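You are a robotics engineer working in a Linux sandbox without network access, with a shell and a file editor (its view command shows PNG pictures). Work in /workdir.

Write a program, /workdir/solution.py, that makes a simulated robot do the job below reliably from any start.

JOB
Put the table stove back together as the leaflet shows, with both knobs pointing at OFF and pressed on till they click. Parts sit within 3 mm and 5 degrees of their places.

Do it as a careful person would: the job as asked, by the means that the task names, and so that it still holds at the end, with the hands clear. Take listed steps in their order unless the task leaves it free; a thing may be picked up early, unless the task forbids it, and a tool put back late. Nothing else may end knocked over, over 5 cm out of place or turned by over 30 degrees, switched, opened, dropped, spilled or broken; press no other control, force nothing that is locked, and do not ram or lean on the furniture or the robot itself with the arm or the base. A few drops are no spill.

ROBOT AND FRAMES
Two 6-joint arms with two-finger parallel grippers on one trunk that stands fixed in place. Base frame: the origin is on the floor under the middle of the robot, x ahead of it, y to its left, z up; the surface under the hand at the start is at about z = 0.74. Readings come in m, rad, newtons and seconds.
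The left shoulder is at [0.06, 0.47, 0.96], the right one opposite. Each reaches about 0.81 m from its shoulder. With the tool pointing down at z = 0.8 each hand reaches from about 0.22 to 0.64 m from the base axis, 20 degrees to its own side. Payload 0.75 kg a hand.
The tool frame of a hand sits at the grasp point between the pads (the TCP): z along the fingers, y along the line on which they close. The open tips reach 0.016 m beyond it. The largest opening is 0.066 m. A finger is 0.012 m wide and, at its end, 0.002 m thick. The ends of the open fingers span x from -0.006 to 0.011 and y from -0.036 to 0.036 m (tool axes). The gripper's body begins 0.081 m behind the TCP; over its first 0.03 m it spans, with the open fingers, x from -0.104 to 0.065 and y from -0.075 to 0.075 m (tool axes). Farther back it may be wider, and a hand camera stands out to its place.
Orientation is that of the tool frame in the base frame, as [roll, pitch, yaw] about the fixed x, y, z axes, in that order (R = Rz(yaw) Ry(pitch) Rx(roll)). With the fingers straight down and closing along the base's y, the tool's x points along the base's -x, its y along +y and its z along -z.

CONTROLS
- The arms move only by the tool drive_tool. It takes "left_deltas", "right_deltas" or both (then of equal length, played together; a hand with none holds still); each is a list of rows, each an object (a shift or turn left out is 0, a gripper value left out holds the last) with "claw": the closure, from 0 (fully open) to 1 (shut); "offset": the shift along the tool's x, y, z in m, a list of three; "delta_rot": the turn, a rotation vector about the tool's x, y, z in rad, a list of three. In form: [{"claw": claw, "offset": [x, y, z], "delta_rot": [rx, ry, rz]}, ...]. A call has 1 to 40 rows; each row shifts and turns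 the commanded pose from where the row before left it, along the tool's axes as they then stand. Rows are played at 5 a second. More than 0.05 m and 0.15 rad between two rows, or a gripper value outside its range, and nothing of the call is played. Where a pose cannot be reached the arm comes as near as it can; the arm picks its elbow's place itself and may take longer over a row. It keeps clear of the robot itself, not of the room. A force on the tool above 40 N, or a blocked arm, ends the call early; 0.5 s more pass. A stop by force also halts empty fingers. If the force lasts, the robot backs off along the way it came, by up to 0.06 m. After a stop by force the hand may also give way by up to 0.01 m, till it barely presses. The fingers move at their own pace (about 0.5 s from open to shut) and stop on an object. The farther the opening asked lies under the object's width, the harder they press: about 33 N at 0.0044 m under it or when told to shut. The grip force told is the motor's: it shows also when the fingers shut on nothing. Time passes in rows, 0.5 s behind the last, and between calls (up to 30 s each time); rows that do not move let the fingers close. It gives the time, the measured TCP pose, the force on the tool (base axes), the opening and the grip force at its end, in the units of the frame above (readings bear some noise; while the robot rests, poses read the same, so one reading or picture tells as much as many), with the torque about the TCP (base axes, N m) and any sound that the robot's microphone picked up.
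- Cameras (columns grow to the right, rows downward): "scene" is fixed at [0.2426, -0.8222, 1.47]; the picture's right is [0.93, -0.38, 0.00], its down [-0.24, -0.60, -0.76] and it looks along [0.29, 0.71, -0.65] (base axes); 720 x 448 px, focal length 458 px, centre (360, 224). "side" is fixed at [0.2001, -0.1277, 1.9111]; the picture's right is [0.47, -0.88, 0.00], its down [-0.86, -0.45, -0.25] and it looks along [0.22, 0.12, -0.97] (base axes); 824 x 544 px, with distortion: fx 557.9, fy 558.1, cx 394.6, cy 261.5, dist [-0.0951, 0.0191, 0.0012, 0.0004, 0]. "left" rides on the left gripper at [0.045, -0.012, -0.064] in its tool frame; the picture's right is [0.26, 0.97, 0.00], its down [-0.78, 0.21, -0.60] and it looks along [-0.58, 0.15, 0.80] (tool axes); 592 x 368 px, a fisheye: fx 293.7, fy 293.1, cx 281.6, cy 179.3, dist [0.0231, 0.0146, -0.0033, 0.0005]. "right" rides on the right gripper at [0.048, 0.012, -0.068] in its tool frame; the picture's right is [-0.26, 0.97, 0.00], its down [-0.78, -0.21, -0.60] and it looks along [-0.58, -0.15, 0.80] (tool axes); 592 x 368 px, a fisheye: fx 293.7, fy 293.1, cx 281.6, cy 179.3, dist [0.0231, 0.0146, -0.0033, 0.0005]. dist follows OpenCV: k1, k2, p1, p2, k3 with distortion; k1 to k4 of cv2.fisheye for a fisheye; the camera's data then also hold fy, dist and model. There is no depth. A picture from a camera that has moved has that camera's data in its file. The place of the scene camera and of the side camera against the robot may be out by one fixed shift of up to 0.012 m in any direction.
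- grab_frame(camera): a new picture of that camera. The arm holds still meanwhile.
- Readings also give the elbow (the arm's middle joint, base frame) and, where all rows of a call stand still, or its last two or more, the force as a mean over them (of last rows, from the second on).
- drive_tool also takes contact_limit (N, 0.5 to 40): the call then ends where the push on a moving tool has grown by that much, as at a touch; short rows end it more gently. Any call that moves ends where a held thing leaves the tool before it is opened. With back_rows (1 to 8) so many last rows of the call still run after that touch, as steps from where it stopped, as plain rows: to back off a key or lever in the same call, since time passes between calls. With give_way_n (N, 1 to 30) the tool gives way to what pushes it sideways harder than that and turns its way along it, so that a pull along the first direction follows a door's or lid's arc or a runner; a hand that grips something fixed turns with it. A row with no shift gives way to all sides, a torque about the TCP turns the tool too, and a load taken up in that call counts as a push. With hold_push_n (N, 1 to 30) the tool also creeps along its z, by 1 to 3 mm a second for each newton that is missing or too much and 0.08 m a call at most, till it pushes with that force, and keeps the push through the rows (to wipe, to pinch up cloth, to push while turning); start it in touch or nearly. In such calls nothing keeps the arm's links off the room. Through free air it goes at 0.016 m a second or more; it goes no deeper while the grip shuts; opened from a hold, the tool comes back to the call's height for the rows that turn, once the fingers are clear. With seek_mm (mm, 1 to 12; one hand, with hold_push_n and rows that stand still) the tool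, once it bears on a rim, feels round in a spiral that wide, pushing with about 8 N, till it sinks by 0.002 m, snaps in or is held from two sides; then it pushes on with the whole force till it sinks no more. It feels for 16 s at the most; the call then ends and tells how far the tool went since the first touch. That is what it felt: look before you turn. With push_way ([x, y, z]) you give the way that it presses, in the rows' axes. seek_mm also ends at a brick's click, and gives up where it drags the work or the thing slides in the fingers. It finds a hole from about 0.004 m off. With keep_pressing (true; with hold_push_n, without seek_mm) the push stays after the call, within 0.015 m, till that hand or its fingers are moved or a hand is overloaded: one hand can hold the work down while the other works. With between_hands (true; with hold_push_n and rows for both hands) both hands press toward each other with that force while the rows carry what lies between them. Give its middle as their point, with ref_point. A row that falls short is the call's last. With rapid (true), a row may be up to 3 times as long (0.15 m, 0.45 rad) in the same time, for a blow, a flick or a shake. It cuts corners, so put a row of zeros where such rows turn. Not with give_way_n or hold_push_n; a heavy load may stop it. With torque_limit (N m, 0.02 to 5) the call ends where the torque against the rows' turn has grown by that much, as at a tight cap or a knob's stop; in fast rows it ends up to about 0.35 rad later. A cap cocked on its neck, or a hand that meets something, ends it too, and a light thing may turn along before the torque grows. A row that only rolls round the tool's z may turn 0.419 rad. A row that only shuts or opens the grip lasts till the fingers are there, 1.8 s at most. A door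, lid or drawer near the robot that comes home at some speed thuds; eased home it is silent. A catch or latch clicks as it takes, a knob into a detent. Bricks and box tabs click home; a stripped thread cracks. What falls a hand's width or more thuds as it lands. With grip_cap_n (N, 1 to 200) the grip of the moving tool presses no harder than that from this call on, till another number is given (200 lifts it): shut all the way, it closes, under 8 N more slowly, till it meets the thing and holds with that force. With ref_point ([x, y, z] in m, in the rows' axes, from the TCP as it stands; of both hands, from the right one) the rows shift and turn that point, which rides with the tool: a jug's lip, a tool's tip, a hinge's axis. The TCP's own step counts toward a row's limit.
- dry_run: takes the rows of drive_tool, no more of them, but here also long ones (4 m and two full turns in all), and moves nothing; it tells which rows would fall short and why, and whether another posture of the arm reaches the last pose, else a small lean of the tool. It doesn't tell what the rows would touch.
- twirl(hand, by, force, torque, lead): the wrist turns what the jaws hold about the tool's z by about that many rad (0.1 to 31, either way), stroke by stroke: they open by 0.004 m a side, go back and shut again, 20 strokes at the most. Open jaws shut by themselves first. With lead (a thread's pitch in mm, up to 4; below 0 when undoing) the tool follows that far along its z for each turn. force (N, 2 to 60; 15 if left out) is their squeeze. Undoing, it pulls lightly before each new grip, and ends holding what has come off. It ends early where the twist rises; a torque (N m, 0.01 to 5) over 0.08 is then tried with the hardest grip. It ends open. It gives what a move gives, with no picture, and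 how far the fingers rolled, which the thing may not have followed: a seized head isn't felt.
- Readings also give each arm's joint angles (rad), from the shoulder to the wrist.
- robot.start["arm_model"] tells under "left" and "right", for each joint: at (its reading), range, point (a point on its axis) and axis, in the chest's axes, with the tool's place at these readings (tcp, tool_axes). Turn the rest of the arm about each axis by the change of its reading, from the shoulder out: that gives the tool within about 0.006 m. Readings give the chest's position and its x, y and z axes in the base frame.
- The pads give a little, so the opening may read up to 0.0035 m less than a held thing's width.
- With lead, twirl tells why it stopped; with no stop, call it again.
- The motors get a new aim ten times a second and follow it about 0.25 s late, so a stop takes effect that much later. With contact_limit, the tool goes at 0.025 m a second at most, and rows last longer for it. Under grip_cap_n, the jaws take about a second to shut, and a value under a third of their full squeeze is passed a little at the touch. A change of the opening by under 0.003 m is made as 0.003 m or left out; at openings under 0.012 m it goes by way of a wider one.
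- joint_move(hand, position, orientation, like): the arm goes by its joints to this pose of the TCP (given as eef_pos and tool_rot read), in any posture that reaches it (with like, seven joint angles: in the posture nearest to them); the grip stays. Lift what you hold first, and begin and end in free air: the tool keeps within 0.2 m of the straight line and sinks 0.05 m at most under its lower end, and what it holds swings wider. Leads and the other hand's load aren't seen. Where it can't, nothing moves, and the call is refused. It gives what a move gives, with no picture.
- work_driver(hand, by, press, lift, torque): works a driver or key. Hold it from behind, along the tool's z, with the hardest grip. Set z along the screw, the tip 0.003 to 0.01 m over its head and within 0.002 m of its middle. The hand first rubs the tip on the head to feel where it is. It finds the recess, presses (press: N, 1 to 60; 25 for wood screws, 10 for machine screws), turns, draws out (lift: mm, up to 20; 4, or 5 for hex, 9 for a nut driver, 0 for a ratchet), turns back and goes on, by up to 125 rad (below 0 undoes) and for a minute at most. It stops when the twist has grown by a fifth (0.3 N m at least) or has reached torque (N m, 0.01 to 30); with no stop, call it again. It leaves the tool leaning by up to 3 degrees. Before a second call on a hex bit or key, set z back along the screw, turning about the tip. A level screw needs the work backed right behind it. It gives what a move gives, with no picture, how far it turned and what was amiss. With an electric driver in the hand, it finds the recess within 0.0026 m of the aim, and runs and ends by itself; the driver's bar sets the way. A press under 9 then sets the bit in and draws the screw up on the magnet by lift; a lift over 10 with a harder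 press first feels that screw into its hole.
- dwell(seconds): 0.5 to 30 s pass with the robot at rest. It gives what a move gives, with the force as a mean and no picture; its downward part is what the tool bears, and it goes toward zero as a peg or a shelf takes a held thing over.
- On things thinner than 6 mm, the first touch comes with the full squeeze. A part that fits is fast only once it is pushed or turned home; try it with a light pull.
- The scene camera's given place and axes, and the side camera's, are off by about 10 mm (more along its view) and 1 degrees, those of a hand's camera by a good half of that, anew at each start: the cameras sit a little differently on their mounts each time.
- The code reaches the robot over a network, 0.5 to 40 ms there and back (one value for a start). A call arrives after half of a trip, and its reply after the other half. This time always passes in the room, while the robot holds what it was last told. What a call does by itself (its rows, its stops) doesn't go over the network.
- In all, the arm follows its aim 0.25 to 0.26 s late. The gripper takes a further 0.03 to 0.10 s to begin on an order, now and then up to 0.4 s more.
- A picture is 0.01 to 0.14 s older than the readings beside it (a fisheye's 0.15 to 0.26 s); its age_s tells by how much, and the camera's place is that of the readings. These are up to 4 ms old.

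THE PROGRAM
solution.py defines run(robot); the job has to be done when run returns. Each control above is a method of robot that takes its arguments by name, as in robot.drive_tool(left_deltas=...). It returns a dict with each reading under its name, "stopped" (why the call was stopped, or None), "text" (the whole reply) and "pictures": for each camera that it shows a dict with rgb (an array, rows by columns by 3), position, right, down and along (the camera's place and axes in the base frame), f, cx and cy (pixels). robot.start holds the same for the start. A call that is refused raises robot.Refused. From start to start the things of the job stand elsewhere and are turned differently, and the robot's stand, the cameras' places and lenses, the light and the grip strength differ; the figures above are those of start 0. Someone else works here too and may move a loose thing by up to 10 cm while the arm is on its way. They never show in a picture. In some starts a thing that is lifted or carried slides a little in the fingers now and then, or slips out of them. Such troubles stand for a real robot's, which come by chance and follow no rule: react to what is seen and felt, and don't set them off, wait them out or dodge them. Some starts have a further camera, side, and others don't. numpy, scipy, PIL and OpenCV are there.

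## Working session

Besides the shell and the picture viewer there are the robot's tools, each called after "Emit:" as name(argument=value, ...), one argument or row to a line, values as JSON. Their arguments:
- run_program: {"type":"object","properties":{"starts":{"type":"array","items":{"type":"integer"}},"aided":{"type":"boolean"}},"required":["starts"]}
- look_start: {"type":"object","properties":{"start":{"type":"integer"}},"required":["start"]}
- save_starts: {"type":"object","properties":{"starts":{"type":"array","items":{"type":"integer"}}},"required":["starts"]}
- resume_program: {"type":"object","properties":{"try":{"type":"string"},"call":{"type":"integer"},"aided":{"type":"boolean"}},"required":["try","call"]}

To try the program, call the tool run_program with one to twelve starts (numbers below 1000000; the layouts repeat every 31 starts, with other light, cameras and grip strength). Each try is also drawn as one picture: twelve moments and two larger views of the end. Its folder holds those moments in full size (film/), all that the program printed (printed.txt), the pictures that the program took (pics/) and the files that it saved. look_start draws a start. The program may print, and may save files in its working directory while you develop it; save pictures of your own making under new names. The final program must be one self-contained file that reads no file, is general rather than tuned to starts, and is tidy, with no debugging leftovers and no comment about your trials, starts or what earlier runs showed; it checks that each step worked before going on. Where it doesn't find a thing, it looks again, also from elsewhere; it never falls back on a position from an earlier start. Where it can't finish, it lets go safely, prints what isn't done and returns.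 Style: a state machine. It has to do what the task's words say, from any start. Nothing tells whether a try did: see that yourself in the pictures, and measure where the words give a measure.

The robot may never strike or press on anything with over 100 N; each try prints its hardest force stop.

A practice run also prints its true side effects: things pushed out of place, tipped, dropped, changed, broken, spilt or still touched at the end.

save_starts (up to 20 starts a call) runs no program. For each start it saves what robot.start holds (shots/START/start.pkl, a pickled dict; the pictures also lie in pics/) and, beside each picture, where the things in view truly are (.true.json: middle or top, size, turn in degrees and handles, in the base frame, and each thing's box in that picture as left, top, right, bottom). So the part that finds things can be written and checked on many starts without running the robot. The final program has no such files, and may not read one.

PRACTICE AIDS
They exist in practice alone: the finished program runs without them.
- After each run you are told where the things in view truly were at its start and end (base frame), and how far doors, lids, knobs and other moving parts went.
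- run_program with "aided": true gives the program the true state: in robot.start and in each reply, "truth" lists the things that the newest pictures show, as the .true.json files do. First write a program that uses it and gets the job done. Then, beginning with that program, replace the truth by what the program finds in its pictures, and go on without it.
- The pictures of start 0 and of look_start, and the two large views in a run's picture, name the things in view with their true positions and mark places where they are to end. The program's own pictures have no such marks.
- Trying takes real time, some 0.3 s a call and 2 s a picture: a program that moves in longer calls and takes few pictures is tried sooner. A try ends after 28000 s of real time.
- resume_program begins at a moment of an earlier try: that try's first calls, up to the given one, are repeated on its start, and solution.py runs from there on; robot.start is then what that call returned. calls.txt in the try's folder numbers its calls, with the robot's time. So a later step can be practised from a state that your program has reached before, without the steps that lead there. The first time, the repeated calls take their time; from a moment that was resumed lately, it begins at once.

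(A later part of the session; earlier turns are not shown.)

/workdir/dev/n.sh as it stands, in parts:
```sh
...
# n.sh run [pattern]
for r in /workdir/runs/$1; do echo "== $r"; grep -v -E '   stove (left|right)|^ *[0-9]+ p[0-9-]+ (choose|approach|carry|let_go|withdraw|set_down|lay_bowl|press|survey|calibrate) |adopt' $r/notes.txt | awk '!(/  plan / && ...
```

Emit:
run_program(
  starts=[10,12,13,14,15,16,17,18],
  aided=true,
)

```text
start 10: the program ran to its end; ended at 1046 s after 672 calls; force stops 0; side effects: none; picture: runs/041_start10/film.png
truly, at the start (base frame, m): table stove middle [0.66, -0.1, 0.782], turned -90.0 degrees; drip bowl middle [0.528, 0.289, 0.757], turned -88.0 degrees; pan support middle [0.742, 0.374, 0.766], turned 74.0 degrees; small burner middle [0.43, 0.135, 0.76], turned 89.0 degrees; small burner cap middle [0.431, 0.02, 0.755], turned 116.0 degrees; drip bowl middle [0.478, -0.535, 0.757], turned -6.0 degrees; pan support middle [0.698, -0.465, 0.767], turned -45.0 degrees; large burner middle [0.453, -0.301, 0.768], turned -45.0 degrees; large burner cap middle [0.519, -0.402, 0.755], turned -9.0 degrees; stove knob middle [0.465, -0.069, 0.762], turned -125.0 degrees; stove knob middle [0.465, -0.131, 0.762], turned -55.0 degrees; narrow white board middle [0.465, -0.1, 0.744], turned -90.0 degrees
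truly, at the end (base frame, m): table stove middle [0.66, -0.1, 0.782], turned -90.0 degrees; drip bowl middle [0.684, 0.023, 0.8], turned -24.0 degrees; pan support middle [0.684, 0.022, 0.827], turned 45.0 degrees; small burner middle [0.686, 0.022, 0.805], turned 159.0 degrees; small burner cap middle [0.686, 0.022, 0.826], turned 130.0 degrees; drip bowl middle [0.686, -0.222, 0.8], turned 94.0 degrees; pan support middle [0.686, -0.222, 0.827], turned -45.0 degrees; large burner middle [0.686, -0.221, 0.805], turned 10.0 degrees; large burner cap middle [0.686, -0.221, 0.826], turned -79.0 degrees; stove knob middle [0.564, -0.067, 0.824], turned -88.0 degrees; stove knob middle [0.564, -0.133, 0.824], turned -90.0 degrees; white cake box right front ear middle [0.511, 0.549, 0.741], turned to -0.0 degrees (shut 90.0, open 0.0); white cake box inner wall middle [0.458, 0.66, 0.741], turned to -0.0 degrees (shut 90.0, open 0.0); white cake box wall top middle [0.485, 0.66, 0.741], turned to -0.0 degrees (shut 90.0, open 0.0); white cake box front wall middle [0.513, 0.66, 0.741], turned to -0.0 degrees (shut 90.0, open 0.0); long grey board middle [0.61, -0.465, 0.744], turned -90.0 degrees
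truly, parts that move: white cake box right side turns from 90 (shut) to 0 (open) degrees: -0 at the start, -0 to -0 on the way, -0 at the end; white cake box right front ear turns from 90 (shut) to 0 (open) degrees: -0 at the start, -0 to -0 on the way, -0 at the end; white cake box inner wall turns from 90 (shut) to 0 (open) degrees: -0 at the start, -0 to -0 on the way, -0 at the end; white cake box wall top turns from 90 (shut) to 0 (open) degrees: -0 at the start, -0 to -0 on the way, -0 at the end; white cake box front wall turns from 90 (shut) to 0 (open) degrees: -0 at the start, -0 to -0 on the way, -0 at the end; white cake box right back ear turns from 90 (shut) to 0 (open) degrees: 0 at the start, 0 to 0 on the way, 0 at the end; white cake box right lid wing turns from 90 (shut) to 0 (open) degrees: 0 at the start, 0 to 0 on the way, 0 at the end
right large burner: stopped in row 6 (right hand): the held thing left the tool; the commanded pose is now the measured one
left small cap: stopped in row 14 (left hand): the held thing left the tool; the commanded pose is now the measured one
tries [2, 2, 2, 3, 2, 1, 1, 1, 1, 1] cpu 117

start 12: the program ran to its end; ended at 999 s after 631 calls; force stops 0; side effects: none; picture: runs/041_start12/film.png
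truly, at the start (base frame, m): table stove middle [0.56, 0.0, 0.782], turned -90.0 degrees; drip bowl middle [0.446, 0.376, 0.757], turned -88.0 degrees; pan support middle [0.704, 0.41, 0.766], turned 47.0 degrees; small burner middle [0.381, 0.194, 0.768], turned 92.0 degrees; small burner cap middle [0.376, 0.105, 0.755], turned 163.0 degrees; drip bowl middle [0.364, -0.346, 0.757], turned 106.0 degrees; pan support middle [0.598, -0.365, 0.767], turned -45.0 degrees; large burner middle [0.365, -0.2, 0.768], turned 22.0 degrees; large burner cap middle [0.365, -0.09, 0.755], turned -90.0 degrees; stove knob middle [0.365, 0.031, 0.762], turned -125.0 degrees; stove knob middle [0.365, -0.031, 0.762], turned -55.0 degrees; narrow white board middle [0.365, 0.0, 0.744], turned -90.0 degrees; long grey board middle [0.51, -0.365, 0.744], turned -90.0 degrees; long white board middle [0.546, 0.379, 0.744], turned -88.0 degrees
truly, at the end (base frame, m): table stove middle [0.56, 0.0, 0.782], turned -90.0 degrees; drip bowl middle [0.586, 0.121, 0.8], turned -64.0 degrees; pan support middle [0.587, 0.123, 0.827], turned 45.0 degrees; small burner middle [0.586, 0.122, 0.805], turned 65.0 degrees; small burner cap middle [0.586, 0.123, 0.826], turned 143.0 degrees; drip bowl middle [0.585, -0.121, 0.8], turned 10.0 degrees; pan support middle [0.586, -0.122, 0.827], turned -45.0 degrees; large burner middle [0.586, -0.122, 0.805], turned 52.0 degrees; large burner cap middle [0.585, -0.123, 0.826], turned -107.0 degrees; stove knob middle [0.464, 0.033, 0.824], turned -90.0 degrees; stove knob middle [0.38, -0.019, 0.762], turned -55.0 degrees; white cake box right front ear middle [0.411, 0.649, 0.741], turned to -0.0 degrees (shut 90.0, open 0.0); long grey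 board middle [0.51, -0.365, 0.744], turned -90.0 degrees; long white board middle [0.546, 0.379, 0.744], turned -88.0 degrees; white cake box right side middle [0.518, 0.649, 0.741], turned to -0.0 degrees (shut 90.0, open 0.0); white cake box inner wall middle [0.358, 0.76, 0.741], turned to -0.0 degrees (shut 90.0, open 0.0)
truly, parts that move: white cake box right side turns from 90 (shut) to 0 (open) degrees: -0 at the start, -0 to -0 on the way, -0 at the end; white cake box right back ear turns from 90 (shut) to 0 (open) degrees: 0 at the start, 0 to 0 on the way, 0 at the end; white cake box right front ear turns from 90 (shut) to 0 (open) degrees: -0 at the start, -0 to -0 on the way, -0 at the end; white cake box inner wall turns from 90 (shut) to 0 (open) degrees: -0 at the start, -0 to -0 on the way, -0 at the end; white cake box right lid wing turns from 90 (shut) to 0 (open) degrees: 0 at the start, 0 to 0 on the way, 0 at the end; white cake box back wall turns from 90 (shut) to 0 (open) degrees: 0 at the start, 0 to 0 on the way, 0 at the end
not done: the right knob is not in its place
tries [2, 2, 1, 1, 1, 1, 1, 1, 1, 9] cpu 100

start 13: the program ran to its end; ended at 960 s after 650 calls; force stops 0; side effects: none; picture: runs/041_start13/film.png
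truly, at the start (base frame, m): table stove middle [0.56, 0.0, 0.782], turned -90.0 degrees; drip bowl middle [0.402, 0.391, 0.757], turned -83.0 degrees; pan support middle [0.606, 0.478, 0.767], turned -78.0 degrees; small burner middle [0.358, 0.215, 0.768], turned -6.0 degrees; small burner cap middle [0.355, 0.096, 0.755], turned -91.0 degrees; drip bowl middle [0.371, -0.377, 0.757], turned 97.0 degrees; pan support middle [0.598, -0.365, 0.767], turned -45.0 degrees; large burner middle [0.338, -0.186, 0.768], turned 170.0 degrees; large burner cap middle [0.353, -0.084, 0.755], turned -91.0 degrees; stove knob middle [0.354, 0.037, 0.762], turned -126.0 degrees; stove knob middle [0.354, -0.025, 0.762], turned -56.0 degrees; narrow white board middle [0.354, 0.006, 0.744], turned -91.0 degrees; long grey board middle [0.51, -0.365, 0.744], turned -90.0 degrees; long white board middle [0.501, 0.404, 0.744], turned -83.0 degrees
truly, at the end (base frame, m): table stove middle [0.56, 0.0, 0.782], turned -90.0 degrees; drip bowl middle [0.585, 0.121, 0.8], turned -36.0 degrees; pan support middle [0.586, 0.123, 0.827], turned -135.0 degrees; small burner middle [0.586, 0.122, 0.805], turned 53.0 degrees; small burner cap middle [0.586, 0.122, 0.826], turned -52.0 degrees; drip bowl middle [0.586, -0.121, 0.8], turned 65.0 degrees; pan support middle [0.587, -0.121, 0.827], turned -44.0 degrees; large burner middle [0.586, -0.121, 0.805], turned 105.0 degrees; large burner cap middle [0.586, -0.121, 0.826], turned -119.0 degrees; stove knob middle [0.464, 0.033, 0.824], turned -90.0 degrees; stove knob middle [0.464, -0.033, 0.824], turned -90.0 degrees; long white board middle [0.501, 0.404, 0.744], turned -83.0 degrees; white cake box right front ear middle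 [0.411, 0.65, 0.741], turned to -0.0 degrees (shut 90.0, open 0.0); long grey board middle [0.51, -0.365, 0.744], turned -90.0 degrees; white cake box right side middle [0.518, 0.65, 0.741], turned to -0.0 degrees (shut 90.0, open 0.0); white cake box inner wall middle [0.358, 0.76, 0.741], turned to -0.0 degrees (shut 90.0, open 0.0)
truly, parts that move: white cake box right side turns from 90 (shut) to 0 (open) degrees: -0 at the start, -0 to -0 on the way, -0 at the end; white cake box right back ear turns from 90 (shut) to 0 (open) degrees: 0 at the start, 0 to 0 on the way, 0 at the end; white cake box right front ear turns from 90 (shut) to 0 (open) degrees: -0 at the start, -0 to -0 on the way, -0 at the end; white cake box inner wall turns from 90 (shut) to 0 (open) degrees: -0 at the start, -0 to -0 on the way, -0 at the end; white cake box front wall turns from 90 (shut) to 0 (open) degrees: -0 at the start, -0 to -0 on the way, -0 at the end; white cake box right lid wing turns from 90 (shut) to 0 (open) degrees: 0 at the start, 0 to 0 on the way, 0 at the end
right large burner: stopped in row 5 (right hand): the held thing left the tool; the commanded pose is now the measured one
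right pan support: stopped in row 5 (right hand): the held thing left the tool; the commanded pose is now the measured one
tries [2, 2, 1, 2, 1, 1, 1, 2, 1, 2] cpu 117

start 14: the program ran to its end; ended at 896 s after 579 calls; force stops 0; side effects: none; picture: runs/041_start14/film.png
truly, at the start (base frame, m): table stove middle [0.56, 0.0, 0.782], turned -90.0 degrees; drip bowl middle [0.407, 0.466, 0.757], turned -77.0 degrees; pan support middle [0.687, 0.432, 0.765], turned -146.0 degrees; small burner middle [0.32, 0.227, 0.76], turned -83.0 degrees; small burner cap middle [0.333, 0.138, 0.755], turned -143.0 degrees; drip bowl middle [0.41, -0.365, 0.757], turned -90.0 degrees; pan support middle [0.598, -0.365, 0.767], turned -45.0 degrees; large burner middle [0.352, -0.246, 0.766], turned -161.0 degrees; large burner cap middle [0.365, -0.09, 0.755], turned -90.0 degrees; stove knob middle [0.365, 0.031, 0.762], turned -125.0 degrees; stove knob middle [0.365, -0.031, 0.762], turned -55.0 degrees; narrow white board middle [0.365, 0.0, 0.744], turned -90.0 degrees; long white board middle [0.536, 0.383, 0.744], turned -88.0 degrees; long grey board middle [0.51, -0.365, 0.744], turned -90.0 degrees
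truly, at the end (base frame, m): table stove middle [0.56, 0.0, 0.782], turned -90.0 degrees; drip bowl middle [0.585, 0.122, 0.8], turned 21.0 degrees; pan support middle [0.585, 0.122, 0.827], turned 135.0 degrees; small burner middle [0.586, 0.122, 0.805], turned 6.0 degrees; small burner cap middle [0.586, 0.122, 0.826], turned -173.0 degrees; drip bowl middle [0.586, -0.123, 0.8], turned -115.0 degrees; pan support middle [0.586, -0.123, 0.827], turned -45.0 degrees; large burner middle [0.587, -0.122, 0.805], turned -5.0 degrees; large burner cap middle [0.587, -0.122, 0.826], turned -123.0 degrees; stove knob middle [0.464, 0.033, 0.824], turned -90.0 degrees; stove knob middle [0.464, -0.033, 0.824], turned -89.0 degrees; white cake box right front ear middle [0.411, 0.649, 0.741], turned to -0.0 degrees (shut 90.0, open 0.0); long grey board middle [0.51, -0.365, 0.744], turned -90.0 degrees; long white board middle [0.536, 0.383, 0.744], turned -88.0 degrees; white cake box right side middle [0.518, 0.649, 0.741], turned to -0.0 degrees (shut 90.0, open 0.0); white cake box inner wall middle [0.358, 0.76, 0.741], turned to -0.0 degrees (shut 90.0, open 0.0)
truly, parts that move: white cake box right side turns from 90 (shut) to 0 (open) degrees: -0 at the start, -0 to -0 on the way, -0 at the end; white cake box right back ear turns from 90 (shut) to 0 (open) degrees: 0 at the start, 0 to 0 on the way, 0 at the end; white cake box right front ear turns from 90 (shut) to 0 (open) degrees: -0 at the start, -0 to -0 on the way, -0 at the end; white cake box inner wall turns from 90 (shut) to 0 (open) degrees: -0 at the start, -0 to -0 on the way, -0 at the end; white cake box right lid wing turns from 90 (shut) to 0 (open) degrees: 0 at the start, 0 to 0 on the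 way, 0 at the end
right large cap: stopped in row 6 (right hand): the held thing left the tool; the commanded pose is now the measured one
tries [2, 2, 1, 1, 1, 2, 1, 1, 1, 1] cpu 110

start 15: the program ran to its end; ended at 937 s after 628 calls; force stops 0; side effects: none; picture: runs/041_start15/film.png
truly, at the start (base frame, m): table stove middle [0.61, 0.05, 0.782], turned -90.0 degrees; drip bowl middle [0.463, 0.431, 0.757], turned -81.0 degrees; pan support middle [0.648, 0.462, 0.767], turned -36.0 degrees; small burner middle [0.355, 0.292, 0.76], turned -160.0 degrees; small burner cap middle [0.414, 0.135, 0.755], turned -89.0 degrees; drip bowl middle [0.46, -0.315, 0.757], turned -90.0 degrees; pan support middle [0.648, -0.315, 0.767], turned -45.0 degrees; large burner middle [0.406, -0.141, 0.768], turned 119.0 degrees; large burner cap middle [0.417, -0.045, 0.755], turned -89.0 degrees; stove knob middle [0.415, 0.076, 0.762], turned -124.0 degrees; stove knob middle [0.416, 0.014, 0.762], turned -54.0 degrees; narrow white board middle [0.415, 0.045, 0.744], turned -89.0 degrees; long grey board middle [0.56, -0.315, 0.744], turned -90.0 degrees
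truly, at the end (base frame, m): table stove middle [0.61, 0.05, 0.782], turned -90.0 degrees; drip bowl middle [0.635, 0.172, 0.8], turned -124.0 degrees; pan support middle [0.636, 0.174, 0.827], turned -45.0 degrees; small burner middle [0.635, 0.172, 0.805], turned -164.0 degrees; small burner cap middle [0.635, 0.173, 0.826], turned -75.0 degrees; drip bowl middle [0.637, -0.071, 0.8], turned -136.0 degrees; pan support middle [0.635, -0.071, 0.827], turned -45.0 degrees; large burner middle [0.636, -0.071, 0.805], turned -163.0 degrees; large burner cap middle [0.637, -0.071, 0.826], turned -55.0 degrees; stove knob middle [0.514, 0.083, 0.824], turned -91.0 degrees; stove knob middle [0.514, 0.017, 0.824], turned -91.0 degrees; long white board middle [0.561, 0.448, 0.744], turned -81.0 degrees; white cake box right front ear middle [0.461, 0.7, 0.741], turned to -0.0 degrees (shut 90.0, open 0.0); long grey board middle [0.56, -0.315, 0.744], turned -90.0 degrees
truly, parts that move: white cake box right side turns from 90 (shut) to 0 (open) degrees: -0 at the start, -0 to -0 on the way, -0 at the end; white cake box right back ear turns from 90 (shut) to 0 (open) degrees: 0 at the start, 0 to 0 on the way, 0 at the end; white cake box right front ear turns from 90 (shut) to 0 (open) degrees: -0 at the start, -0 to -0 on the way, -0 at the end; white cake box inner wall turns from 90 (shut) to 0 (open) degrees: -0 at the start, -0 to -0 on the way, -0 at the end; white cake box wall top turns from 90 (shut) to 0 (open) degrees: -0 at the start, -0 to -0 on the way, -0 at the end; white cake box right lid wing turns from 90 (shut) to 0 (open) degrees: 0 at the start, 0 to 0 on the way, 0 at the end
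tries [2, 2, 2, 1, 1, 3, 1, 1, 1, 1] cpu 112

start 16: the program ran to its end; ended at 813 s after 523 calls; force stops 0; side effects: none; picture: runs/041_start16/film.png
truly, at the start (base frame, m): table stove middle [0.51, 0.06, 0.782], turned -90.0 degrees; drip bowl middle [0.337, 0.441, 0.757], turned 164.0 degrees; pan support middle [0.609, 0.478, 0.766], turned 175.0 degrees; small burner middle [0.313, 0.259, 0.768], turned -153.0 degrees; small burner cap middle [0.293, 0.182, 0.755], turned 28.0 degrees; drip bowl middle [0.343, -0.296, 0.757], turned -91.0 degrees; pan support middle [0.53, -0.283, 0.767], turned -92.0 degrees; large burner middle [0.296, -0.135, 0.768], turned -35.0 degrees; large burner cap middle [0.309, -0.034, 0.755], turned -89.0 degrees; stove knob middle [0.307, 0.087, 0.762], turned -124.0 degrees; stove knob middle [0.308, 0.025, 0.762], turned -54.0 degrees; narrow white board middle [0.307, 0.056, 0.744], turned -89.0 degrees; long grey board middle [0.443, -0.298, 0.744], turned -91.0 degrees; long white board middle [0.482, 0.426, 0.744], turned -93.0 degrees
truly, at the end (base frame, m): table stove middle [0.51, 0.06, 0.782], turned -90.0 degrees; drip bowl middle [0.535, 0.182, 0.8], turned -95.0 degrees; pan support middle [0.536, 0.182, 0.827], turned 135.0 degrees; small burner middle [0.536, 0.181, 0.805], turned -114.0 degrees; small burner cap middle [0.536, 0.181, 0.826], turned -142.0 degrees; drip bowl middle [0.536, -0.063, 0.8], turned -135.0 degrees; pan support middle [0.535, -0.062, 0.827], turned -45.0 degrees; large burner middle [0.536, -0.063, 0.805], turned -3.0 degrees; large burner cap middle [0.536, -0.063, 0.826], turned -120.0 degrees; stove knob middle [0.414, 0.092, 0.824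], turned -90.0 degrees; stove knob middle [0.414, 0.026, 0.824], turned -89.0 degrees; long white board middle [0.482, 0.426, 0.744], turned -93.0 degrees; long grey board middle [0.443, -0.298, 0.744], turned -91.0 degrees; white cake box right front ear middle [0.361, 0.699, 0.741], turned to -0.0 degrees (shut 90.0, open 0.0); folded orange t-shirt middle [0.605, -0.525, 0.771], turned -89.0 degrees; white cake box right side middle [0.468, 0.699, 0.741], turned to -0.0 degrees (shut 90.0, open 0.0)
truly, parts that move: white cake box right side turns from 90 (shut) to 0 (open) degrees: -0 at the start, -0 to -0 on the way, -0 at the end; white cake box right back ear turns from 90 (shut) to 0 (open) degrees: 0 at the start, 0 to 0 on the way, 0 at the end; white cake box right front ear turns from 90 (shut) to 0 (open) degrees: -0 at the start, -0 to -0 on the way, -0 at the end; white cake box inner wall turns from 90 (shut) to 0 (open) degrees: -0 at the start, -0 to -0 on the way, -0 at the end; white cake box right lid wing turns from 90 (shut) to 0 (open) degrees: 0 at the start, 0 to 0 on the way, 0 at the end
tries [2, 2, 1, 1, 1, 1, 1, 1, 1, 1] cpu 101

start 17: the program ran to its end; ended at 1490 s after 969 calls; force stops 0; side effects: none; picture: runs/041_start17/film.png
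truly, at the start (base frame, m): table stove middle [0.556, -0.048, 0.782], turned -91.0 degrees; drip bowl middle [0.389, 0.34, 0.757], turned -74.0 degrees; pan support middle [0.647, 0.364, 0.767], turned -69.0 degrees; small burner middle [0.311, 0.17, 0.764], turned 24.0 degrees; small burner cap middle [0.373, 0.055, 0.755], turned 99.0 degrees; drip bowl middle [0.41, -0.415, 0.757], turned -90.0 degrees; pan support middle [0.598, -0.415, 0.767], turned -45.0 degrees; large burner middle [0.333, -0.22, 0.768], turned -14.0 degrees; large burner cap middle [0.365, -0.14, 0.755], turned -90.0 degrees; stove knob middle [0.365, -0.019, 0.762], turned -125.0 degrees; stove knob middle [0.365, -0.081, 0.762], turned -55.0 degrees; narrow white board middle [0.365, -0.05, 0.744], turned -90.0 degrees; long white board middle [0.532, 0.345, 0.744], turned -86.0 degrees; long grey board middle [0.51, -0.415, 0.744], turned -90.0 degrees
truly, at the end (base frame, m): table stove middle [0.556, -0.048, 0.782], turned -91.0 degrees; drip bowl middle [0.584, 0.074, 0.8], turned -56.0 degrees; pan support middle [0.584, 0.075, 0.827], turned -136.0 degrees; small burner middle [0.585, 0.074, 0.805], turned 142.0 degrees; small burner cap middle [0.584, 0.074, 0.826], turned 79.0 degrees; drip bowl middle [0.58, -0.17, 0.8], turned 170.0 degrees; pan support middle [0.579, -0.171, 0.827], turned -46.0 degrees; large burner middle [0.58, -0.17, 0.805], turned -56.0 degrees; large burner cap middle [0.579, -0.17, 0.826], turned -101.0 degrees; stove knob middle [0.461, -0.013, 0.824], turned -92.0 degrees; stove knob middle [0.445, -0.044, 0.822], turned 135.0 degrees; white cake box right front ear middle [0.411, 0.599, 0.741], turned to -0.0 degrees (shut 90.0, open 0.0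); long grey board middle [0.51, -0.415, 0.744], turned -90.0 degrees; white cake box inner wall middle [0.358, 0.71, 0.741], turned to -0.0 degrees (shut 90.0, open 0.0); white cake box wall top middle [0.385, 0.71, 0.741], turned to -0.0 degrees (shut 90.0, open 0.0); white cake box right side middle [0.518, 0.599, 0.741], turned to -0.0 degrees (shut 90.0, open 0.0)
truly, parts that move: white cake box right side turns from 90 (shut) to 0 (open) degrees: -0 at the start, -0 to -0 on the way, -0 at the end; white cake box right back ear turns from 90 (shut) to 0 (open) degrees: 0 at the start, 0 to 0 on the way, 0 at the end; white cake box right front ear turns from 90 (shut) to 0 (open) degrees: -0 at the start, -0 to -0 on the way, -0 at the end; white cake box inner wall turns from 90 (shut) to 0 (open) degrees: -0 at the start, -0 to -0 on the way, -0 at the end; white cake box wall top turns from 90 (shut) to 0 (open) degrees: -0 at the start, -0 to -0 on the way, -0 at the end; white cake box front wall turns from 90 (shut) to 0 (open) degrees: -0 at the start, -0 to -0 on the way, -0 at the end; white cake box right lid wing turns from 90 (shut) to 0 (open) degrees: 0 at the start, 0 to 0 on the way, 0 at the end
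right knob: the grip missed
not done: the right knob is not in its place
tries [2, 3, 1, 1, 1, 1, 1, 1, 1, 9] cpu 186

start 18: the program ran to its end; ended at 864 s after 560 calls; force stops 0; side effects: none; picture: runs/041_start18/film.png
truly, at the start (base frame, m): table stove middle [0.61, -0.05, 0.782], turned -90.0 degrees; drip bowl middle [0.442, 0.383, 0.757], turned 134.0 degrees; pan support middle [0.72, 0.423, 0.765], turned -84.0 degrees; small burner middle [0.378, 0.155, 0.768], turned 159.0 degrees; small burner cap middle [0.394, 0.046, 0.755], turned -91.0 degrees; drip bowl middle [0.416, -0.503, 0.757], turned -94.0 degrees; pan support middle [0.648, -0.415, 0.767], turned -45.0 degrees; large burner middle [0.39, -0.28, 0.76], turned 64.0 degrees; large burner cap middle [0.392, -0.134, 0.755], turned -91.0 degrees; stove knob middle [0.393, -0.013, 0.762], turned -126.0 degrees; stove knob middle [0.393, -0.075, 0.762], turned -56.0 degrees; narrow white board middle [0.393, -0.044, 0.744], turned -91.0 degrees; long white board middle [0.575, 0.353, 0.744], turned -91.0 degrees
truly, at the end (base frame, m): table stove middle [0.61, -0.05, 0.782], turned -90.0 degrees; drip bowl middle [0.637, 0.071, 0.8], turned -6.0 degrees; pan support middle [0.635, 0.072, 0.827], turned -135.0 degrees; small burner middle [0.636, 0.072, 0.805], turned 106.0 degrees; small burner cap middle [0.636, 0.073, 0.826], turned -40.0 degrees; drip bowl middle [0.635, -0.172, 0.8], turned 5.0 degrees; pan support middle [0.635, -0.173, 0.827], turned -45.0 degrees; large burner middle [0.636, -0.172, 0.805], turned 173.0 degrees; large burner cap middle [0.636, -0.171, 0.826], turned -140.0 degrees; stove knob middle [0.514, -0.017, 0.824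], turned -89.0 degrees; stove knob middle [0.514, -0.083, 0.824], turned -89.0 degrees; white cake box right front ear middle [0.461, 0.599, 0.741], turned to -0.0 degrees (shut 90.0, open 0.0); long grey board middle [0.56, -0.415, 0.744], turned -90.0 degrees; white cake box inner wall middle [0.408, 0.71, 0.741], turned to -0.0 degrees (shut 90.0, open 0.0); white cake box wall top middle [0.435, 0.71, 0.741], turned to -0.0 degrees (shut 90.0, open 0.0); white cake box front wall middle [0.463, 0.71, 0.741], turned to -0.0 degrees (shut 90.0, open 0.0)
truly, parts that move: white cake box right side turns from 90 (shut) to 0 (open) degrees: -0 at the start, -0 to -0 on the way, -0 at the end; white cake box right back ear turns from 90 (shut) to 0 (open) degrees: 0 at the start, 0 to 0 on the way, 0 at the end; white cake box right front ear turns from 90 (shut) to 0 (open) degrees: -0 at the start, -0 to -0 on the way, -0 at the end; white cake box inner wall turns from 90 (shut) to 0 (open) degrees: -0 at the start, -0 to -0 on the way, -0 at the end; white cake box wall top turns from 90 (shut) to 0 (open) degrees: -0 at the start, -0 to -0 on the way, -0 at the end; white cake box front wall turns from 90 (shut) to 0 (open) degrees: -0 at the start, -0 to -0 on the way, -0 at the end; white cake box right lid wing turns from 90 (shut) to 0 (open) degrees: 0 at the start, 0 to 0 on the way, 0 at the end
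tries [2, 2, 2, 1, 1, 1, 1, 1, 1, 1] cpu 105
```

```bash
cd /workdir/dev; for s in 12 17; do echo == $s; awk '/left knob/{f=1} f' ../runs/041_start$s/notes.txt | awk '/choose|approach left knob/{g=1} g' | grep -n "" | sed -E 's/ +/ /g' | awk '/approach left knob/{h=1} h' | head -70; done
```

```text
== 12
159: 638 p56 approach left knob
160: 638 p56 plan left cost 0.21 lean 10>10 final True
161: 652 p57 pre left knob s0.65 q0.83/53 at [-195.5 30.8 -46.3] tilt 1 moved [ 0.6 -0.2 -1.3]
162: 652 p57 plan left cost 0.23 lean 10>10 final True
163: 652 p57 take left knob
164: 656 p57 closed 7.8 33 [ 0.1 0.8 -0.8]
165: 661 p58 load w 7.8 q0.89/42 [ 0.2 0.7 0.2 -11.3 3.7] TRUE [0.1 0.3 0.9] tilt 0 yaw -36 z -17
166: 661 p58 carry left knob
167: 667 p59 load w 7.8 q0.62/29 [-0.4 -0.5 -0. 0.3 0.3] TRUE [-0.1 -0.1 -0. ] tilt 0 yaw 0 z 35
168: 667 p59 stove q0.97/30 [ 0.4 -0.3 0.2]
169: 667 p59 set_down left knob
170: 681 p59 down [-0.3 -0.4 0.9] (-0.7,1.2,12.7)F1 (0.0,0.0,8.6)F2 (-0.2,0.3,3.0)F2 (-0.1,0.3,1.1)F2
171: 681 p59 press left knob
172: 687 p59 !! left None snap
173: 687 p59 press [-1.6 1. 17.7] 18 True
174: 689 p59 let_go left knob
175: 690 p59 withdraw left knob
176: 695 p60 stove q0.89/48 [ 0.3 -0.4 0.3]
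177: 695 p60 after q0.72/46 [-0.4 0.2 -0.2] tilt 1.4 yaw -0.7 TRUE [ 0.8 -0.1 -0. ] tilt 0 yaw 0 z 1
178: 695 p60 choose left knob
179: 695 p60 approach right knob
180: 695 p60 plan right cost 0.24 lean 10>10 final True
181: 710 p61 pre right knob s0.57 q0.73/47 at [-194.8 -30.9 -46.7] tilt 1 moved [ 1.2 0.4 -1.8]
182: 710 p61 plan right cost 0.25 lean 10>10 final True
183: 710 p61 take right knob
184: 716 p61 closed 7.8 33 [-0.8 -0.5 1. ]
185: 720 p62 load w 7.8 q0.35/17 [ 0.7 -0.6 -0. -9.4 3.1] TRUE [3.3 2.6 1.9] tilt 1 yaw 34 z -19
186: 720 p62 carry right knob
187: 727 p63 load w 7.8 q0.41/20 [ 1.1 -0.5 -0.1 -8.2 3.1] TRUE [4.6 1.1 1.8] tilt 1 yaw 0 z 41
188: 727 p63 stove q0.94/17 [ 0.8 -0.1 -0.2]
189: 727 p63 set_down right knob
190: 733 p63 down [-0. 0.8 0.5] (0.4,-0.5,13.5)F4 (1.2,0.5,13.3)F10 (1.2,0.5,13.3)F11
191: 750 p63 sought [ 2.3 -0.1 13.2] [ 7.4 8.1 10.3]
192: 751 p63 carry right knob
193: 754 p64 load w 7.8 q0.42/21 [ 1. -0.7 -0.3 -1.9 1.6] TRUE [3.9 0.6 1.1] tilt 1 yaw 0 z 33
194: 754 p64 stove q1.00/15 [ 0.7 -0.1 0.3]
195: 754 p64 set_down right knob
196: 771 p64 down [1.5 2.1 0.9] (0.6,1.9,13.3)F1 (1.4,2.5,12.9)F8 (1.0,2.1,12.9)F5
197: 788 p64 sought [ 2.4 2.8 12.6] [7.3 7.5 8.5]
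198: 790 p64 carry right knob
199: 793 p65 load w 7.8 q0.45/22 [ 0.3 -0.7 -0.5 -1.8 0.8] TRUE [5.3 0.4 2. ] tilt 1 yaw 0 z 36
200: 793 p65 stove q1.00/15 [ 0.9 -0.1 -0. ]
201: 793 p65 set_down right knob
202: 811 p65 down [2.1 1.4 0.9] (1.3,1.3,15.2)F-0 (1.2,1.3,12.9)F5 (1.2,1.3,12.9)F6 (0.7,0.8,12.9)F6
203: 828 p65 sought [ 2.6 0.9 12.8] [ 9.9 12.1 11.4]
204: 829 p65 put_back right knob
205: 836 p65 let_down right knob
206: 845 p65 recover right knob
207: 849 p65 choose right knob
208: 849 p65 find right knob
209: 860 p67 adopt right knob s0.70 q0.86/110 at [-188.6 -23.1 -46. ] tilt 1
210: 860 p67 approach right knob
211: 860 p67 plan right cost 0.24 lean 10>10 final True
212: 868 p68 pre right knob s0.60 q0.77/49 at [-187.5 -22.4 -48.2] tilt 3 moved [ 1. 0.7 -2.2]
213: 868 p68 plan right cost 0.24 lean 10>10 final True
214: 868 p68 take right knob
215: 874 p68 closed 7.8 33 [ 0.4 -0.4 -0.5]
216: 879 p69 load w 7.8 q0.43/21 [ 1.2 0.1 1. -1.2 2.3] TRUE [2.7 2.4 1.4] tilt 0 yaw 35 z -18
217: 879 p69 carry right knob
218: 884 p70 load w 7.8 q0.39/19 [ 0.8 -0.4 -1.5 7.3 -0.6] TRUE [3.9 0.9 4.4] tilt 1 yaw 0 z 38
219: 884 p70 stove q1.00/18 [ 0.8 -0.2 -0.1]
220: 884 p70 set_down right knob
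221: 891 p70 down [-0.3 0.5 -1.3] (0.6,-0.7,14.3)F3 (0.6,-0.9,12.1)F6 (0.9,-0.5,12.0)F10 (1.8,0.5,12.0)F14
222: 908 p70 sought [ 3.3 0.4 12. ] [ 9.8 10.4 11.4]
223: 910 p70 carry right knob
224: 913 p71 load w 7.8 q0.37/18 [ 0.9 -0.8 -1.7 7.5 0.3] TRUE [3.7 0.6 4.5] tilt 1 yaw 0 z 34
225: 913 p71 stove q1.00/17 [ 0.6 -0.1 0.2]
226: 913 p71 set_down right knob
227: 920 p71 down [ 0.3 -0.4 -0.3] (-1.3,-0.6,12.6)F1 (0.3,1.2,11.6)F4 (0.7,1.9,11.6)F3 (0.6,1.9,11.5)F5
228: 938 p71 sought [ 2.8 2.5 11.5] [2.4 1.2 8.6]
== 17
175: 740 p61 approach left knob
176: 740 p61 plan left cost 0.63 lean 25>25 final True
177: 755 p62 pre left knob s0.67 q0.83/53 at [-192. 25. -44.7] tilt 3 moved [1.1 0.4 0.4]
178: 755 p62 plan left cost 0.63 lean 25>25 final True
179: 755 p62 take left knob
180: 764 p62 closed 7.7 28 [ 0. -0.5 0.6]
181: 768 p63 load w 7.7 q0.79/41 [ 0.3 -0.3 -0.2 -0. 0.8] TRUE [ 0.6 0.6 -0.8] tilt 1 yaw -34 z -17
182: 768 p63 carry left knob
183: 774 p64 load w 7.7 q0.75/40 [-0.7 0. -0.2 -0.4 -1.1] TRUE [ 1.1 0.5 -0.5] tilt 0 yaw 0 z 32
184: 774 p64 stove q0.98/46 [ 0.2 -0.2 0.7]
185: 774 p64 set_down left knob
186: 788 p64 down [-1. 0.4 -0.3] (1.7,0.1,15.9)F3 (-0.5,0.5,13.0)F1 (-0.3,-0.6,9.4)F3 (-0.2,-0.0,3.6)F2 (-0.3,-0.4,3.0)F2 (-0.0,-0.2,1.3)F2
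187: 788 p64 press left knob
188: 794 p64 !! left None snap
189: 794 p64 press [-4.5 2. 19.9] 19 True
190: 796 p64 let_go left knob
191: 797 p64 withdraw left knob
192: 802 p65 stove q0.96/54 [ 0.3 -0.1 0.4]
193: 802 p65 after q0.88/56 [-1. -0.2 0.8] tilt 1.4 yaw -0.5 TRUE [ 1.2 0.2 -0. ] tilt 0 yaw -1 z 1
194: 802 p65 choose left knob
195: 802 p65 approach right knob
196: 802 p65 plan right cost 0.07 lean 0>0 final True
197: 817 p66 pre right knob s0.65 q0.83/53 at [-190. -36.9 -48.9] tilt 3 moved [ 1.9 0.9 -3.6]
198: 817 p66 plan right cost 0.11 lean 0>0 final True
199: 817 p66 take right knob
200: 822 p66 closed 7.7 28 [-0.1 0.9 -0.8]
201: 826 p67 load w 7.7 q0.96/26 [0.1 0.3 0.6 2.7 0. ] TRUE [-0.1 0.8 2.5] tilt 1 yaw 36 z -17
202: 826 p67 carry right knob
203: 832 p68 load w 7.7 q0.74/20 [ 1.2 -1.1 -5.6 1.7 0. ] TRUE [-0.9 1.3 8.1] tilt 1 yaw 0 z 36
204: 832 p68 stove q0.94/16 [ 0.8 0.1 -0.1]
205: 832 p68 set_down right knob
206: 846 p68 down [-0. -0.6 0.7] (0.5,2.2,17.3)F1 (-1.9,0.1,11.9)F1 (-0.6,1.2,8.6)F2 (-0.4,1.4,6.3)F10 (-0.3,1.6,6.3)F9 (0.0,1.8,6.2)F12
207: 846 p68 press right knob
208: 853 p68 press [ 1.8 1.8 33.5] 24 False
209: 855 p68 let_go right knob
210: 856 p68 withdraw right knob
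211: 862 p69 stove q0.95/36 [ 0.9 -0.2 -0.3]
212: 862 p69 after q0.39/25 [0.2 2.4 1.1] tilt 0.3 yaw -0.2 TRUE [1.2 8.4 8. ] tilt 38 yaw -3 z 2
213: 862 p69 choose right knob
214: 862 p69 find right knob
215: 874 p71 adopt right knob s0.54 q0.61/78 at [-96.8 -29.2 24.6] tilt 20
216: 874 p71 approach right knob
217: 874 p71 plan right cost 0.36 lean 20>0 final True
218: 883 p72 pre right knob s0.42 q0.52/33 at [-96.6 -30.9 23.1] tilt 11 moved [ 0.2 -1.7 -1.5]
219: 883 p72 plan right cost 0.45 lean 11>0 final True
220: 888 p73 pre right knob s0.48 q0.59/38 at [-95.3 -30.9 24.2] tilt 12 moved [ 1.3 -0. 1.1]
221: 888 p73 plan right cost 0.58 lean 12>0 final True
222: 888 p73 take right knob
223: 898 p73 closed 0.0 22 [ 1.4 -2.7 -1. ]
224: 898 p73 TROUBLE the grip missed
225: 898 p73 recover right knob
226: 900 p73 choose right knob
227: 900 p73 find right knob
228: 979 p84 adopt right knob s0.58 q0.72/46 at [-94.7 -9.2 18.5] tilt 17
229: 979 p84 approach right knob
230: 979 p84 plan right cost 0.46 lean 17>0 final True
231: 994 p85 pre right knob s0.39 q0.48/31 at [-101.5 -1.4 9.6] tilt 2 moved [-6.6 8. -8.9]
232: 994 p85 choose right knob
233: 994 p85 find right knob
234: 1094 p101 choose right knob
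235: 1094 p101 find right knob
236: 1177 p112 adopt right knob s0.61 q0.75/48 at [-93.7 -9.9 18.3] tilt 17
237: 1177 p112 approach right knob
238: 1177 p112 plan right cost 1.03 lean 28>25 final True
239: 1192 p113 pre right knob s0.28 q0.36/21 at [-98.6 0.5 9.1] tilt 2 moved [-4.5 10.6 -9.2]
240: 1192 p113 choose right knob
241: 1192 p113 find right knob
242: 1265 p124 adopt right knob s0.53 q0.72/31 at [ 61.1 116.4 17.8] tilt 5
243: 1265 p124 approach right knob
244: 1265 p124 NO PLAN
```

```bash
cd /workdir/dev; cat sh.py; cat t_lib.py; cat p3_view.py
```

```text
import sys, cv2, numpy as np, glob
run=sys.argv[1]; ims=[]
for n in sys.argv[2:]:
    f=glob.glob(f'/workdir/runs/{run}/pics/{int(n):03d}_*.png')[0]; im=cv2.imread(f); cv2.putText(im,n,(5,20),0,.6,(0,255,0),2); ims.append(im)
c=3 if len(ims)>4 else 2
while len(ims)%c: ims.append(0*ims[0])
cv2.imwrite('/tmp/a.png',np.vstack([np.hstack(ims[i:i+c]) for i in range(0,len(ims),c)]))
import sys,pickle,time,os
for f in ('p1_geom','p2_shape','p3_view','p4_things','p5_arm','p6_room','p7_find'): exec(open(f'/workdir/dev/{f}.py').read())
sys.path.insert(0,'/workdir'); sys.path.insert(0,'/workdir/dev'); os.chdir('/workdir')
from summ2 import truth
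from sheet import sheet
from dbg import draw,crop
np.set_printoptions(suppress=True,precision=1,linewidth=170)
NAMES={'drip bowl':'drip bowl','small burner':'small burner','large burner':'large burner','small cap':'small burner cap','large cap':'large burner cap','pan support':'pan support','knob':'stove knob'}
def survey(s):
    d=pickle.load(open(f'runs/011_start{s}/survey.pkl','rb')); views=[]
    for n in ('left','right'):
        a=Arm.__new__(Arm); a.name=n; e,a.mount,a.told_mount=d['arms'][n]; a.set_errors(e)
        for p,o in d['raw'][n][6:]: a.opening=o; views.append(a.view_of({'pictures':{n:p}}))
    return views,d['stove']
class FakeArm(Arm):
    def __init__(s,n,e=None):
        s.name=n; s.set_errors(np.zeros(17) if e is None else e); s.home=pose([0.3,SHOULDERS[n][1],1.03],tool_axes(0)); s.joints=s.joints_for(s.home); s.opening=.066
def true_place(t,kind,way=None):
    yaw=(t['yaw']+90)*DEG; ax=rot_z(yaw)
    if t['tilt']: ax=rot_z(yaw if way is None else way)@rot_y(t['tilt']*DEG)@(rot_z(yaw-way) if way is not None else np.eye(3))
    return pose(np.array(t['centre'])-ax@kind.middle,ax)
def true_room(s,way=None):
    T=truth(s); r=Room(); st=[t for t in T if t['name']=='table stove'][0]; r.stove=pose([*st['centre'][:2],STOVE_Z],rot_z((st['yaw']+90)*DEG))
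    for p in r.parts:
        t=max((t for t in T if t['name']==NAMES[p.kind.name]),key=lambda t:t['centre'][1]*(1 if p.side=='left' else -1)); p.place=true_place(t,p.kind,way)
    return r
def lean_of(T): return math.acos(-T[2,2])/DEG
import glob
KINDS={k.name:k for k in (BOWL,*BURNERS.values(),*CAPS.values(),SUPPORT,KNOB)}
def load(run):
    d=f'/workdir/runs/{run}'; return pickle.load(open(d+'/log.pkl','rb'))
def getview(L,i):
    e=L['pics'][i]; p=dict(e['pic']); p['rgb']=cv2.imdecode(p['rgb'],1); v=View(p,e['opening']); v.camera=e['camera']; v.mask_fingers(e['mount']); v.tool=e['camera']@inverse(e['mount']); v.index=i; return v
def true_parts(L,i):
    """(kind, place, tilt) in the program's frame for the things in picture i (tilt direction unknown)"""
    T=L['pics'][i]['truth'] or []; st=[t for e in L['pics'] if e['truth'] for t in e['truth'] if t['name']=='table stove'][0]
    W=L['stove']@inverse(pose([st['centre'][0]+.0005,st['centre'][1],STOVE_Z],rot_z((st['yaw']+90)*DEG))); inv={v:k for k,v in NAMES.items()}
    return [(KINDS[inv[t['name']]],apply(W,t['centre']),t) for t in T if t['name'] in inv]

# ---------------------------------------------------------------------------
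# Pictures of the hand cameras, and the fitting of shapes to them
# ---------------------------------------------------------------------------

FINGER_SECTIONS = np.array([  # z, then the spans in x and, from the tip's inner face, in y
    (16, -0.3, 9.5, 0, 2.1), (-18, -12.7, 16.3, 3.4, 16.8), (-22, -14, 24, 3.8, 22), (-30, -17, 29, 4.6, 28),
    (-44, -22, 30, 6, 34), (-66, -30, 20, 8, 50)]) * MM


def finger_corners(opening, side, depths):
    """The four corners of a finger's section at each of the depths, in the tool frame."""
    spans = [np.interp(-depths, -FINGER_SECTIONS[:, 0], FINGER_SECTIONS[:, k]) for k in range(5)]
    return np.stack([np.stack([spans[x], side * (opening / 2 + spans[y]), spans[0]], 1)
                     for x in (1, 2) for y in (3, 4)], 1)


class Fingers:
    """The outline of the fingers, by which a camera's place on its hand is found."""

    @staticmethod
    def outline(view, _):
        points, tangents = [], []
        for side in (1, -1):
            near, far = (np.array([x, side * view.opening / 2, 0.016]) for x in (0.0095, -0.0003))
            outer = near + [0, side * 0.0021, 0]
            back, inner = np.array([0.2, side * 0.432, -1]), np.array([-0.363, side * 0.1, -1])
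            for start, end, count in ((outer + 0.024 * back, outer + 0.001 * back, 14),
                                      (0.88 * near + 0.12 * far, 0.12 * near + 0.88 * far, 6),
                                      (far + 0.002 * inner, far + 0.05 * inner, 16)):
                points.append(np.linspace(start, end, count))
                tangents.append(np.tile(side * unit(end - start), (count, 1)))
        points = np.concatenate(points)
        return points, np.concatenate(tangents), np.full(len(points), DARK)


class View:
    """One fisheye picture. camera is its pose in the room; clear marks the pixels that may be trusted."""

    def __init__(self, picture, opening):
        self.opening = opening
        self.image = cv2.GaussianBlur(picture['rgb'].astype(np.float32), (0, 0), 0.7)
        self.focal = np.array([picture['f'], picture['fy']])
        self.centre = np.array([picture['cx'], picture['cy']])
        self.lens = np.array(picture['dist'])
        left, _, right = np.linalg.svd(np.array([picture['right'], picture['down'], picture['along']]).T)
        self.camera = pose(picture['position'], left @ right)
        rows, columns = np.mgrid[:self.image.shape[0], :self.image.shape[1]]
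        self.field = np.hypot(columns - self.centre[0], rows - self.centre[1]) < 1.1 * self.focal[0]
        self.field[:3] = self.field[-30:] = self.field[:, :3] = self.field[:, -3:] = False
        self.clear = self.field
        self.covers = []
        self.slopes = {}
        red, green, blue = np.moveaxis(self.image, -1, 0)
        warmth, brightness = (red - blue) / (red + blue + 1), self.image.mean(-1)
        self.colours = {BRASS: np.maximum(1.4 * (warmth > 0.37), 0.85 * ((red > 230) & (green > 205))),
                        DARK: (warmth < 0.3) & (brightness < 0.62 * np.percentile(brightness[self.field], 80))}

    def pixels(self, points):
        """Where points in the camera's frame show."""
        radius = np.hypot(points[..., 0], points[..., 1]) + 1e-12
        angle = np.arctan2(radius, points[..., 2])
        square, k = angle * angle, self.lens
        scale = angle * (1 + square * (k[0] + square * (k[1] + square * (k[2] + square * k[3])))) / radius
        return points[..., :2] * scale[..., None] * self.focal + self.centre

    def project(self, points):
        return self.pixels(apply(inverse(self.camera), points))

    def cells(self, pixels):
        rows, columns = self.clear.shape
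        return (np.clip(np.rint(pixels[..., 1]), 0, rows - 1).astype(int),
                np.clip(np.rint(pixels[..., 0]), 0, columns - 1).astype(int))

    def sees(self, pixels):
        return self.clear[self.cells(pixels)]

    def mask_fingers(self, mount):
        mask = np.zeros(self.clear.shape, np.uint8)
        for side in (1, -1):
            corners = finger_corners(self.opening, side, np.arange(0.016, -0.0661, -0.002))
            corners = np.rint(self.pixels(apply(inverse(mount), corners))).astype(np.int32)
            for k in range(len(corners) - 1):
                cv2.fillConvexPoly(mask, cv2.convexHull(corners[k:k + 2].reshape(-1, 2)), 1)
        self.clear = self.field & (cv2.dilate(mask, np.ones((7, 7), np.uint8)) == 0)

    def covered(self, points):
        """Which points of the room lie behind one of the covers, the other things that are in view."""
        hidden = np.zeros(len(points), bool)
        for shape, place in self.covers:
            back = inverse(place)
            hidden |= shape.hides(apply(back, points), apply(back, self.camera[:3, 3]), foreign=True)
        return hidden

    def pixels_and_normals(self, points, tangents):
        pixels = self.pixels(points)
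        along = unit(self.pixels(points + 1e-4 * tangents) - pixels)
        return pixels, np.stack([-along[..., 1], along[..., 0]], -1)

    def edges(self, pixels, normals, kinds, reach):
        """Offsets and strengths of the three best edges of the wanted contrast along each normal."""
        steps = np.arange(-reach - 1.5, reach + 1.6, 0.5)
        lines = pixels[:, None] + steps[None, :, None] * normals[:, None]
        along = np.stack([normals[:, 1], -normals[:, 0]], -1)[:, None]
        profile = sum(cv2.remap(self.image, (lines + aside * along).astype(np.float32), None, cv2.INTER_LINEAR,
                                borderMode=cv2.BORDER_REPLICATE) for aside in (-1.2, 0, 1.2)) / 3
        response = contrast((profile[:, :-4] - profile[:, 4:]) / 2, kinds[:, None])
        before, here, after = response[:, :-2], response[:, 1:-1], response[:, 2:]
        peak = (here > before) & (here >= after) & (here > 1.2) & self.sees(lines[:, 3:-3])
        offsets = steps[3:-3] + 0.25 * (before - after) / np.minimum(before - 2 * here + after, -1e-6)
        strengths = np.where(peak, here, 0)
        best = np.argsort(-strengths, 1)[:, :3]
        return np.take_along_axis(np.where(peak, offsets, 0), best, 1), np.take_along_axis(strengths, best, 1)

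    def tint(self, shape, places):
        """At each of the places, which differ by shifts alone: how far the shape's surface shows its colour."""
        if shape.colour is None:
            return np.ones(len(places))
        points = shape.painted(self, places[0])
        cells = self.cells(self.project(points @ places[0, :3, :3].T + places[:, None, :3, 3]))
        clear = self.clear[cells]
        return np.minimum(((self.colours[shape.colour][cells] * clear).sum(1) + 0.3) / (0.87 * clear.sum(1) + 0.6), 1)

    def scan(self, outline, places, blur):
        """A quick score of an outline at each of many places in the room."""
        if blur not in self.slopes:
            soft = cv2.GaussianBlur(np.log(self.image + 25), (0, 0), blur) * (blur * 0.3)
            self.slopes[blur] = cv2.Sobel(soft, -1, 1, 0), cv2.Sobel(soft, -1, 0, 1)
        across, down = self.slopes[blur]
        points, tangents, kinds = outline
        scores = []
        for first in range(0, len(places), 1000):
            seen = inverse(self.camera) @ places[first:first + 1000]
            axes = seen[:, :3, :3].transpose(0, 2, 1)
            pixels, normals = self.pixels_and_normals(points @ axes + seen[:, None, :3, 3], tangents @ axes)
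            cells = self.cells(pixels)
            rightward, downward = across[cells], down[cells]
            inward = contrast(-rightward * normals[..., :1] - downward * normals[..., 1:], kinds)
            sideways = contrast(rightward * normals[..., 1:] - downward * normals[..., :1], ANY)
            scores.append(((inward - sideways) / (abs(inward) + sideways + 0.1) * self.clear[cells]).mean(1))
        return np.concatenate(scores)


class Fit:
    """A fitted place, the information behind it, and how many of the edges in view were met."""

    def __init__(self, place, information=None, met=0, shown=0):
        self.place, self.information, self.met = place, information, met
        self.quality = met / max(shown, 1)
        self.score = met / (shown + 15)

    @property
    def convincing(self):
        return self.score > 0.33 and self.quality > 0.5


def nearest_edges(offsets, strengths, shifts, scale):
    misses = offsets - shifts[:, None]
    weights = strengths / (strengths + 4) * np.sqrt(strengths / (strengths.max(1, keepdims=True) + 1e-6))
    weights = weights / (1 + (misses / scale) ** 2) ** 2
    best = np.arange(len(shifts)), weights.argmax(1)
    return misses[best], weights[best]


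def fit(views, shape, place, shift, turn, reaches=(8, 5, 3, 2), prior=None):
    """Moves a place until the shape's outline lies on edges in the views.

    shift and turn tell how far the truth may be from the prior, along and about the room's axes."""
    prior = place if prior is None else prior
    to_room = np.kron(np.eye(2), prior[:3, :3])
    stiffness = to_room.T @ np.diag(1 / np.concatenate([np.ones(3) * shift, np.ones(3) * turn]) ** 2) @ to_room
    for reach in reaches:
        found = []
        for view in views:
            seen = inverse(view.camera) @ place
            points, tangents, kinds = shape.outline(view, place)
            pixels, normals = view.pixels_and_normals(apply(seen, points), tangents @ seen[:3, :3].T)
            use = view.sees(pixels) & ~view.covered(apply(place, points))
            if use.sum() >= 4:
                points, pixels, normals = points[use], pixels[use], normals[use]
                moved = view.pixels(apply(seen, points + 1e-5 * np.eye(3)[:, None]))
                gain = ((moved - pixels) * normals).sum(-1).T / 1e-5
                edges = view.edges(pixels, normals, kinds[use], reach)
                found.append((np.hstack([gain, np.cross(points, gain)]), *edges))
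        if not found:
            return Fit(place)
        gains, offsets, strengths = (np.concatenate(column) for column in zip(*found))
        step, strain = np.zeros(6), difference(prior, place)
        for scale in (1, 0.7, 0.5, 0.4):
            misses, weights = nearest_edges(offsets, strengths, gains @ step, scale * reach)
            information = (gains.T * weights) @ gains
            step += np.linalg.solve(information + stiffness, (gains.T * weights) @ misses - stiffness @ (strain + step))
        place = nudged(place, step)
    return Fit(place, information, int(((abs(misses) < 1) & (weights > 0.1)).sum()), len(misses))


def grid(frame, xs, ys, zs=(0,), yaws=(0,)):
    """The frame, shifted along the room's axes and turned about the vertical in all of these ways."""
    shifts = np.stack(np.meshgrid(xs, ys, zs), -1).reshape(-1, 3)
    places = np.repeat([pose(frame[:3, 3], rot_z(yaw) @ frame[:3, :3]) for yaw in yaws], len(shifts), 0)
    places[:, :3, 3] += np.tile(shifts, (len(yaws), 1))
    return places


def span(reach, step):
    count = round(reach / step)
    return np.arange(-count, count + 1) * step


def peaks(places, scores, count, apart):
    """The best places that lie apart from one another."""
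    found, scores = [], scores.copy()
    while len(found) < count and scores.max() > 0:
        found.append(places[scores.argmax()])
        scores[np.linalg.norm(places[:, :3, 3] - found[-1][:3, 3], axis=1) < apart] = 0
    return found
```

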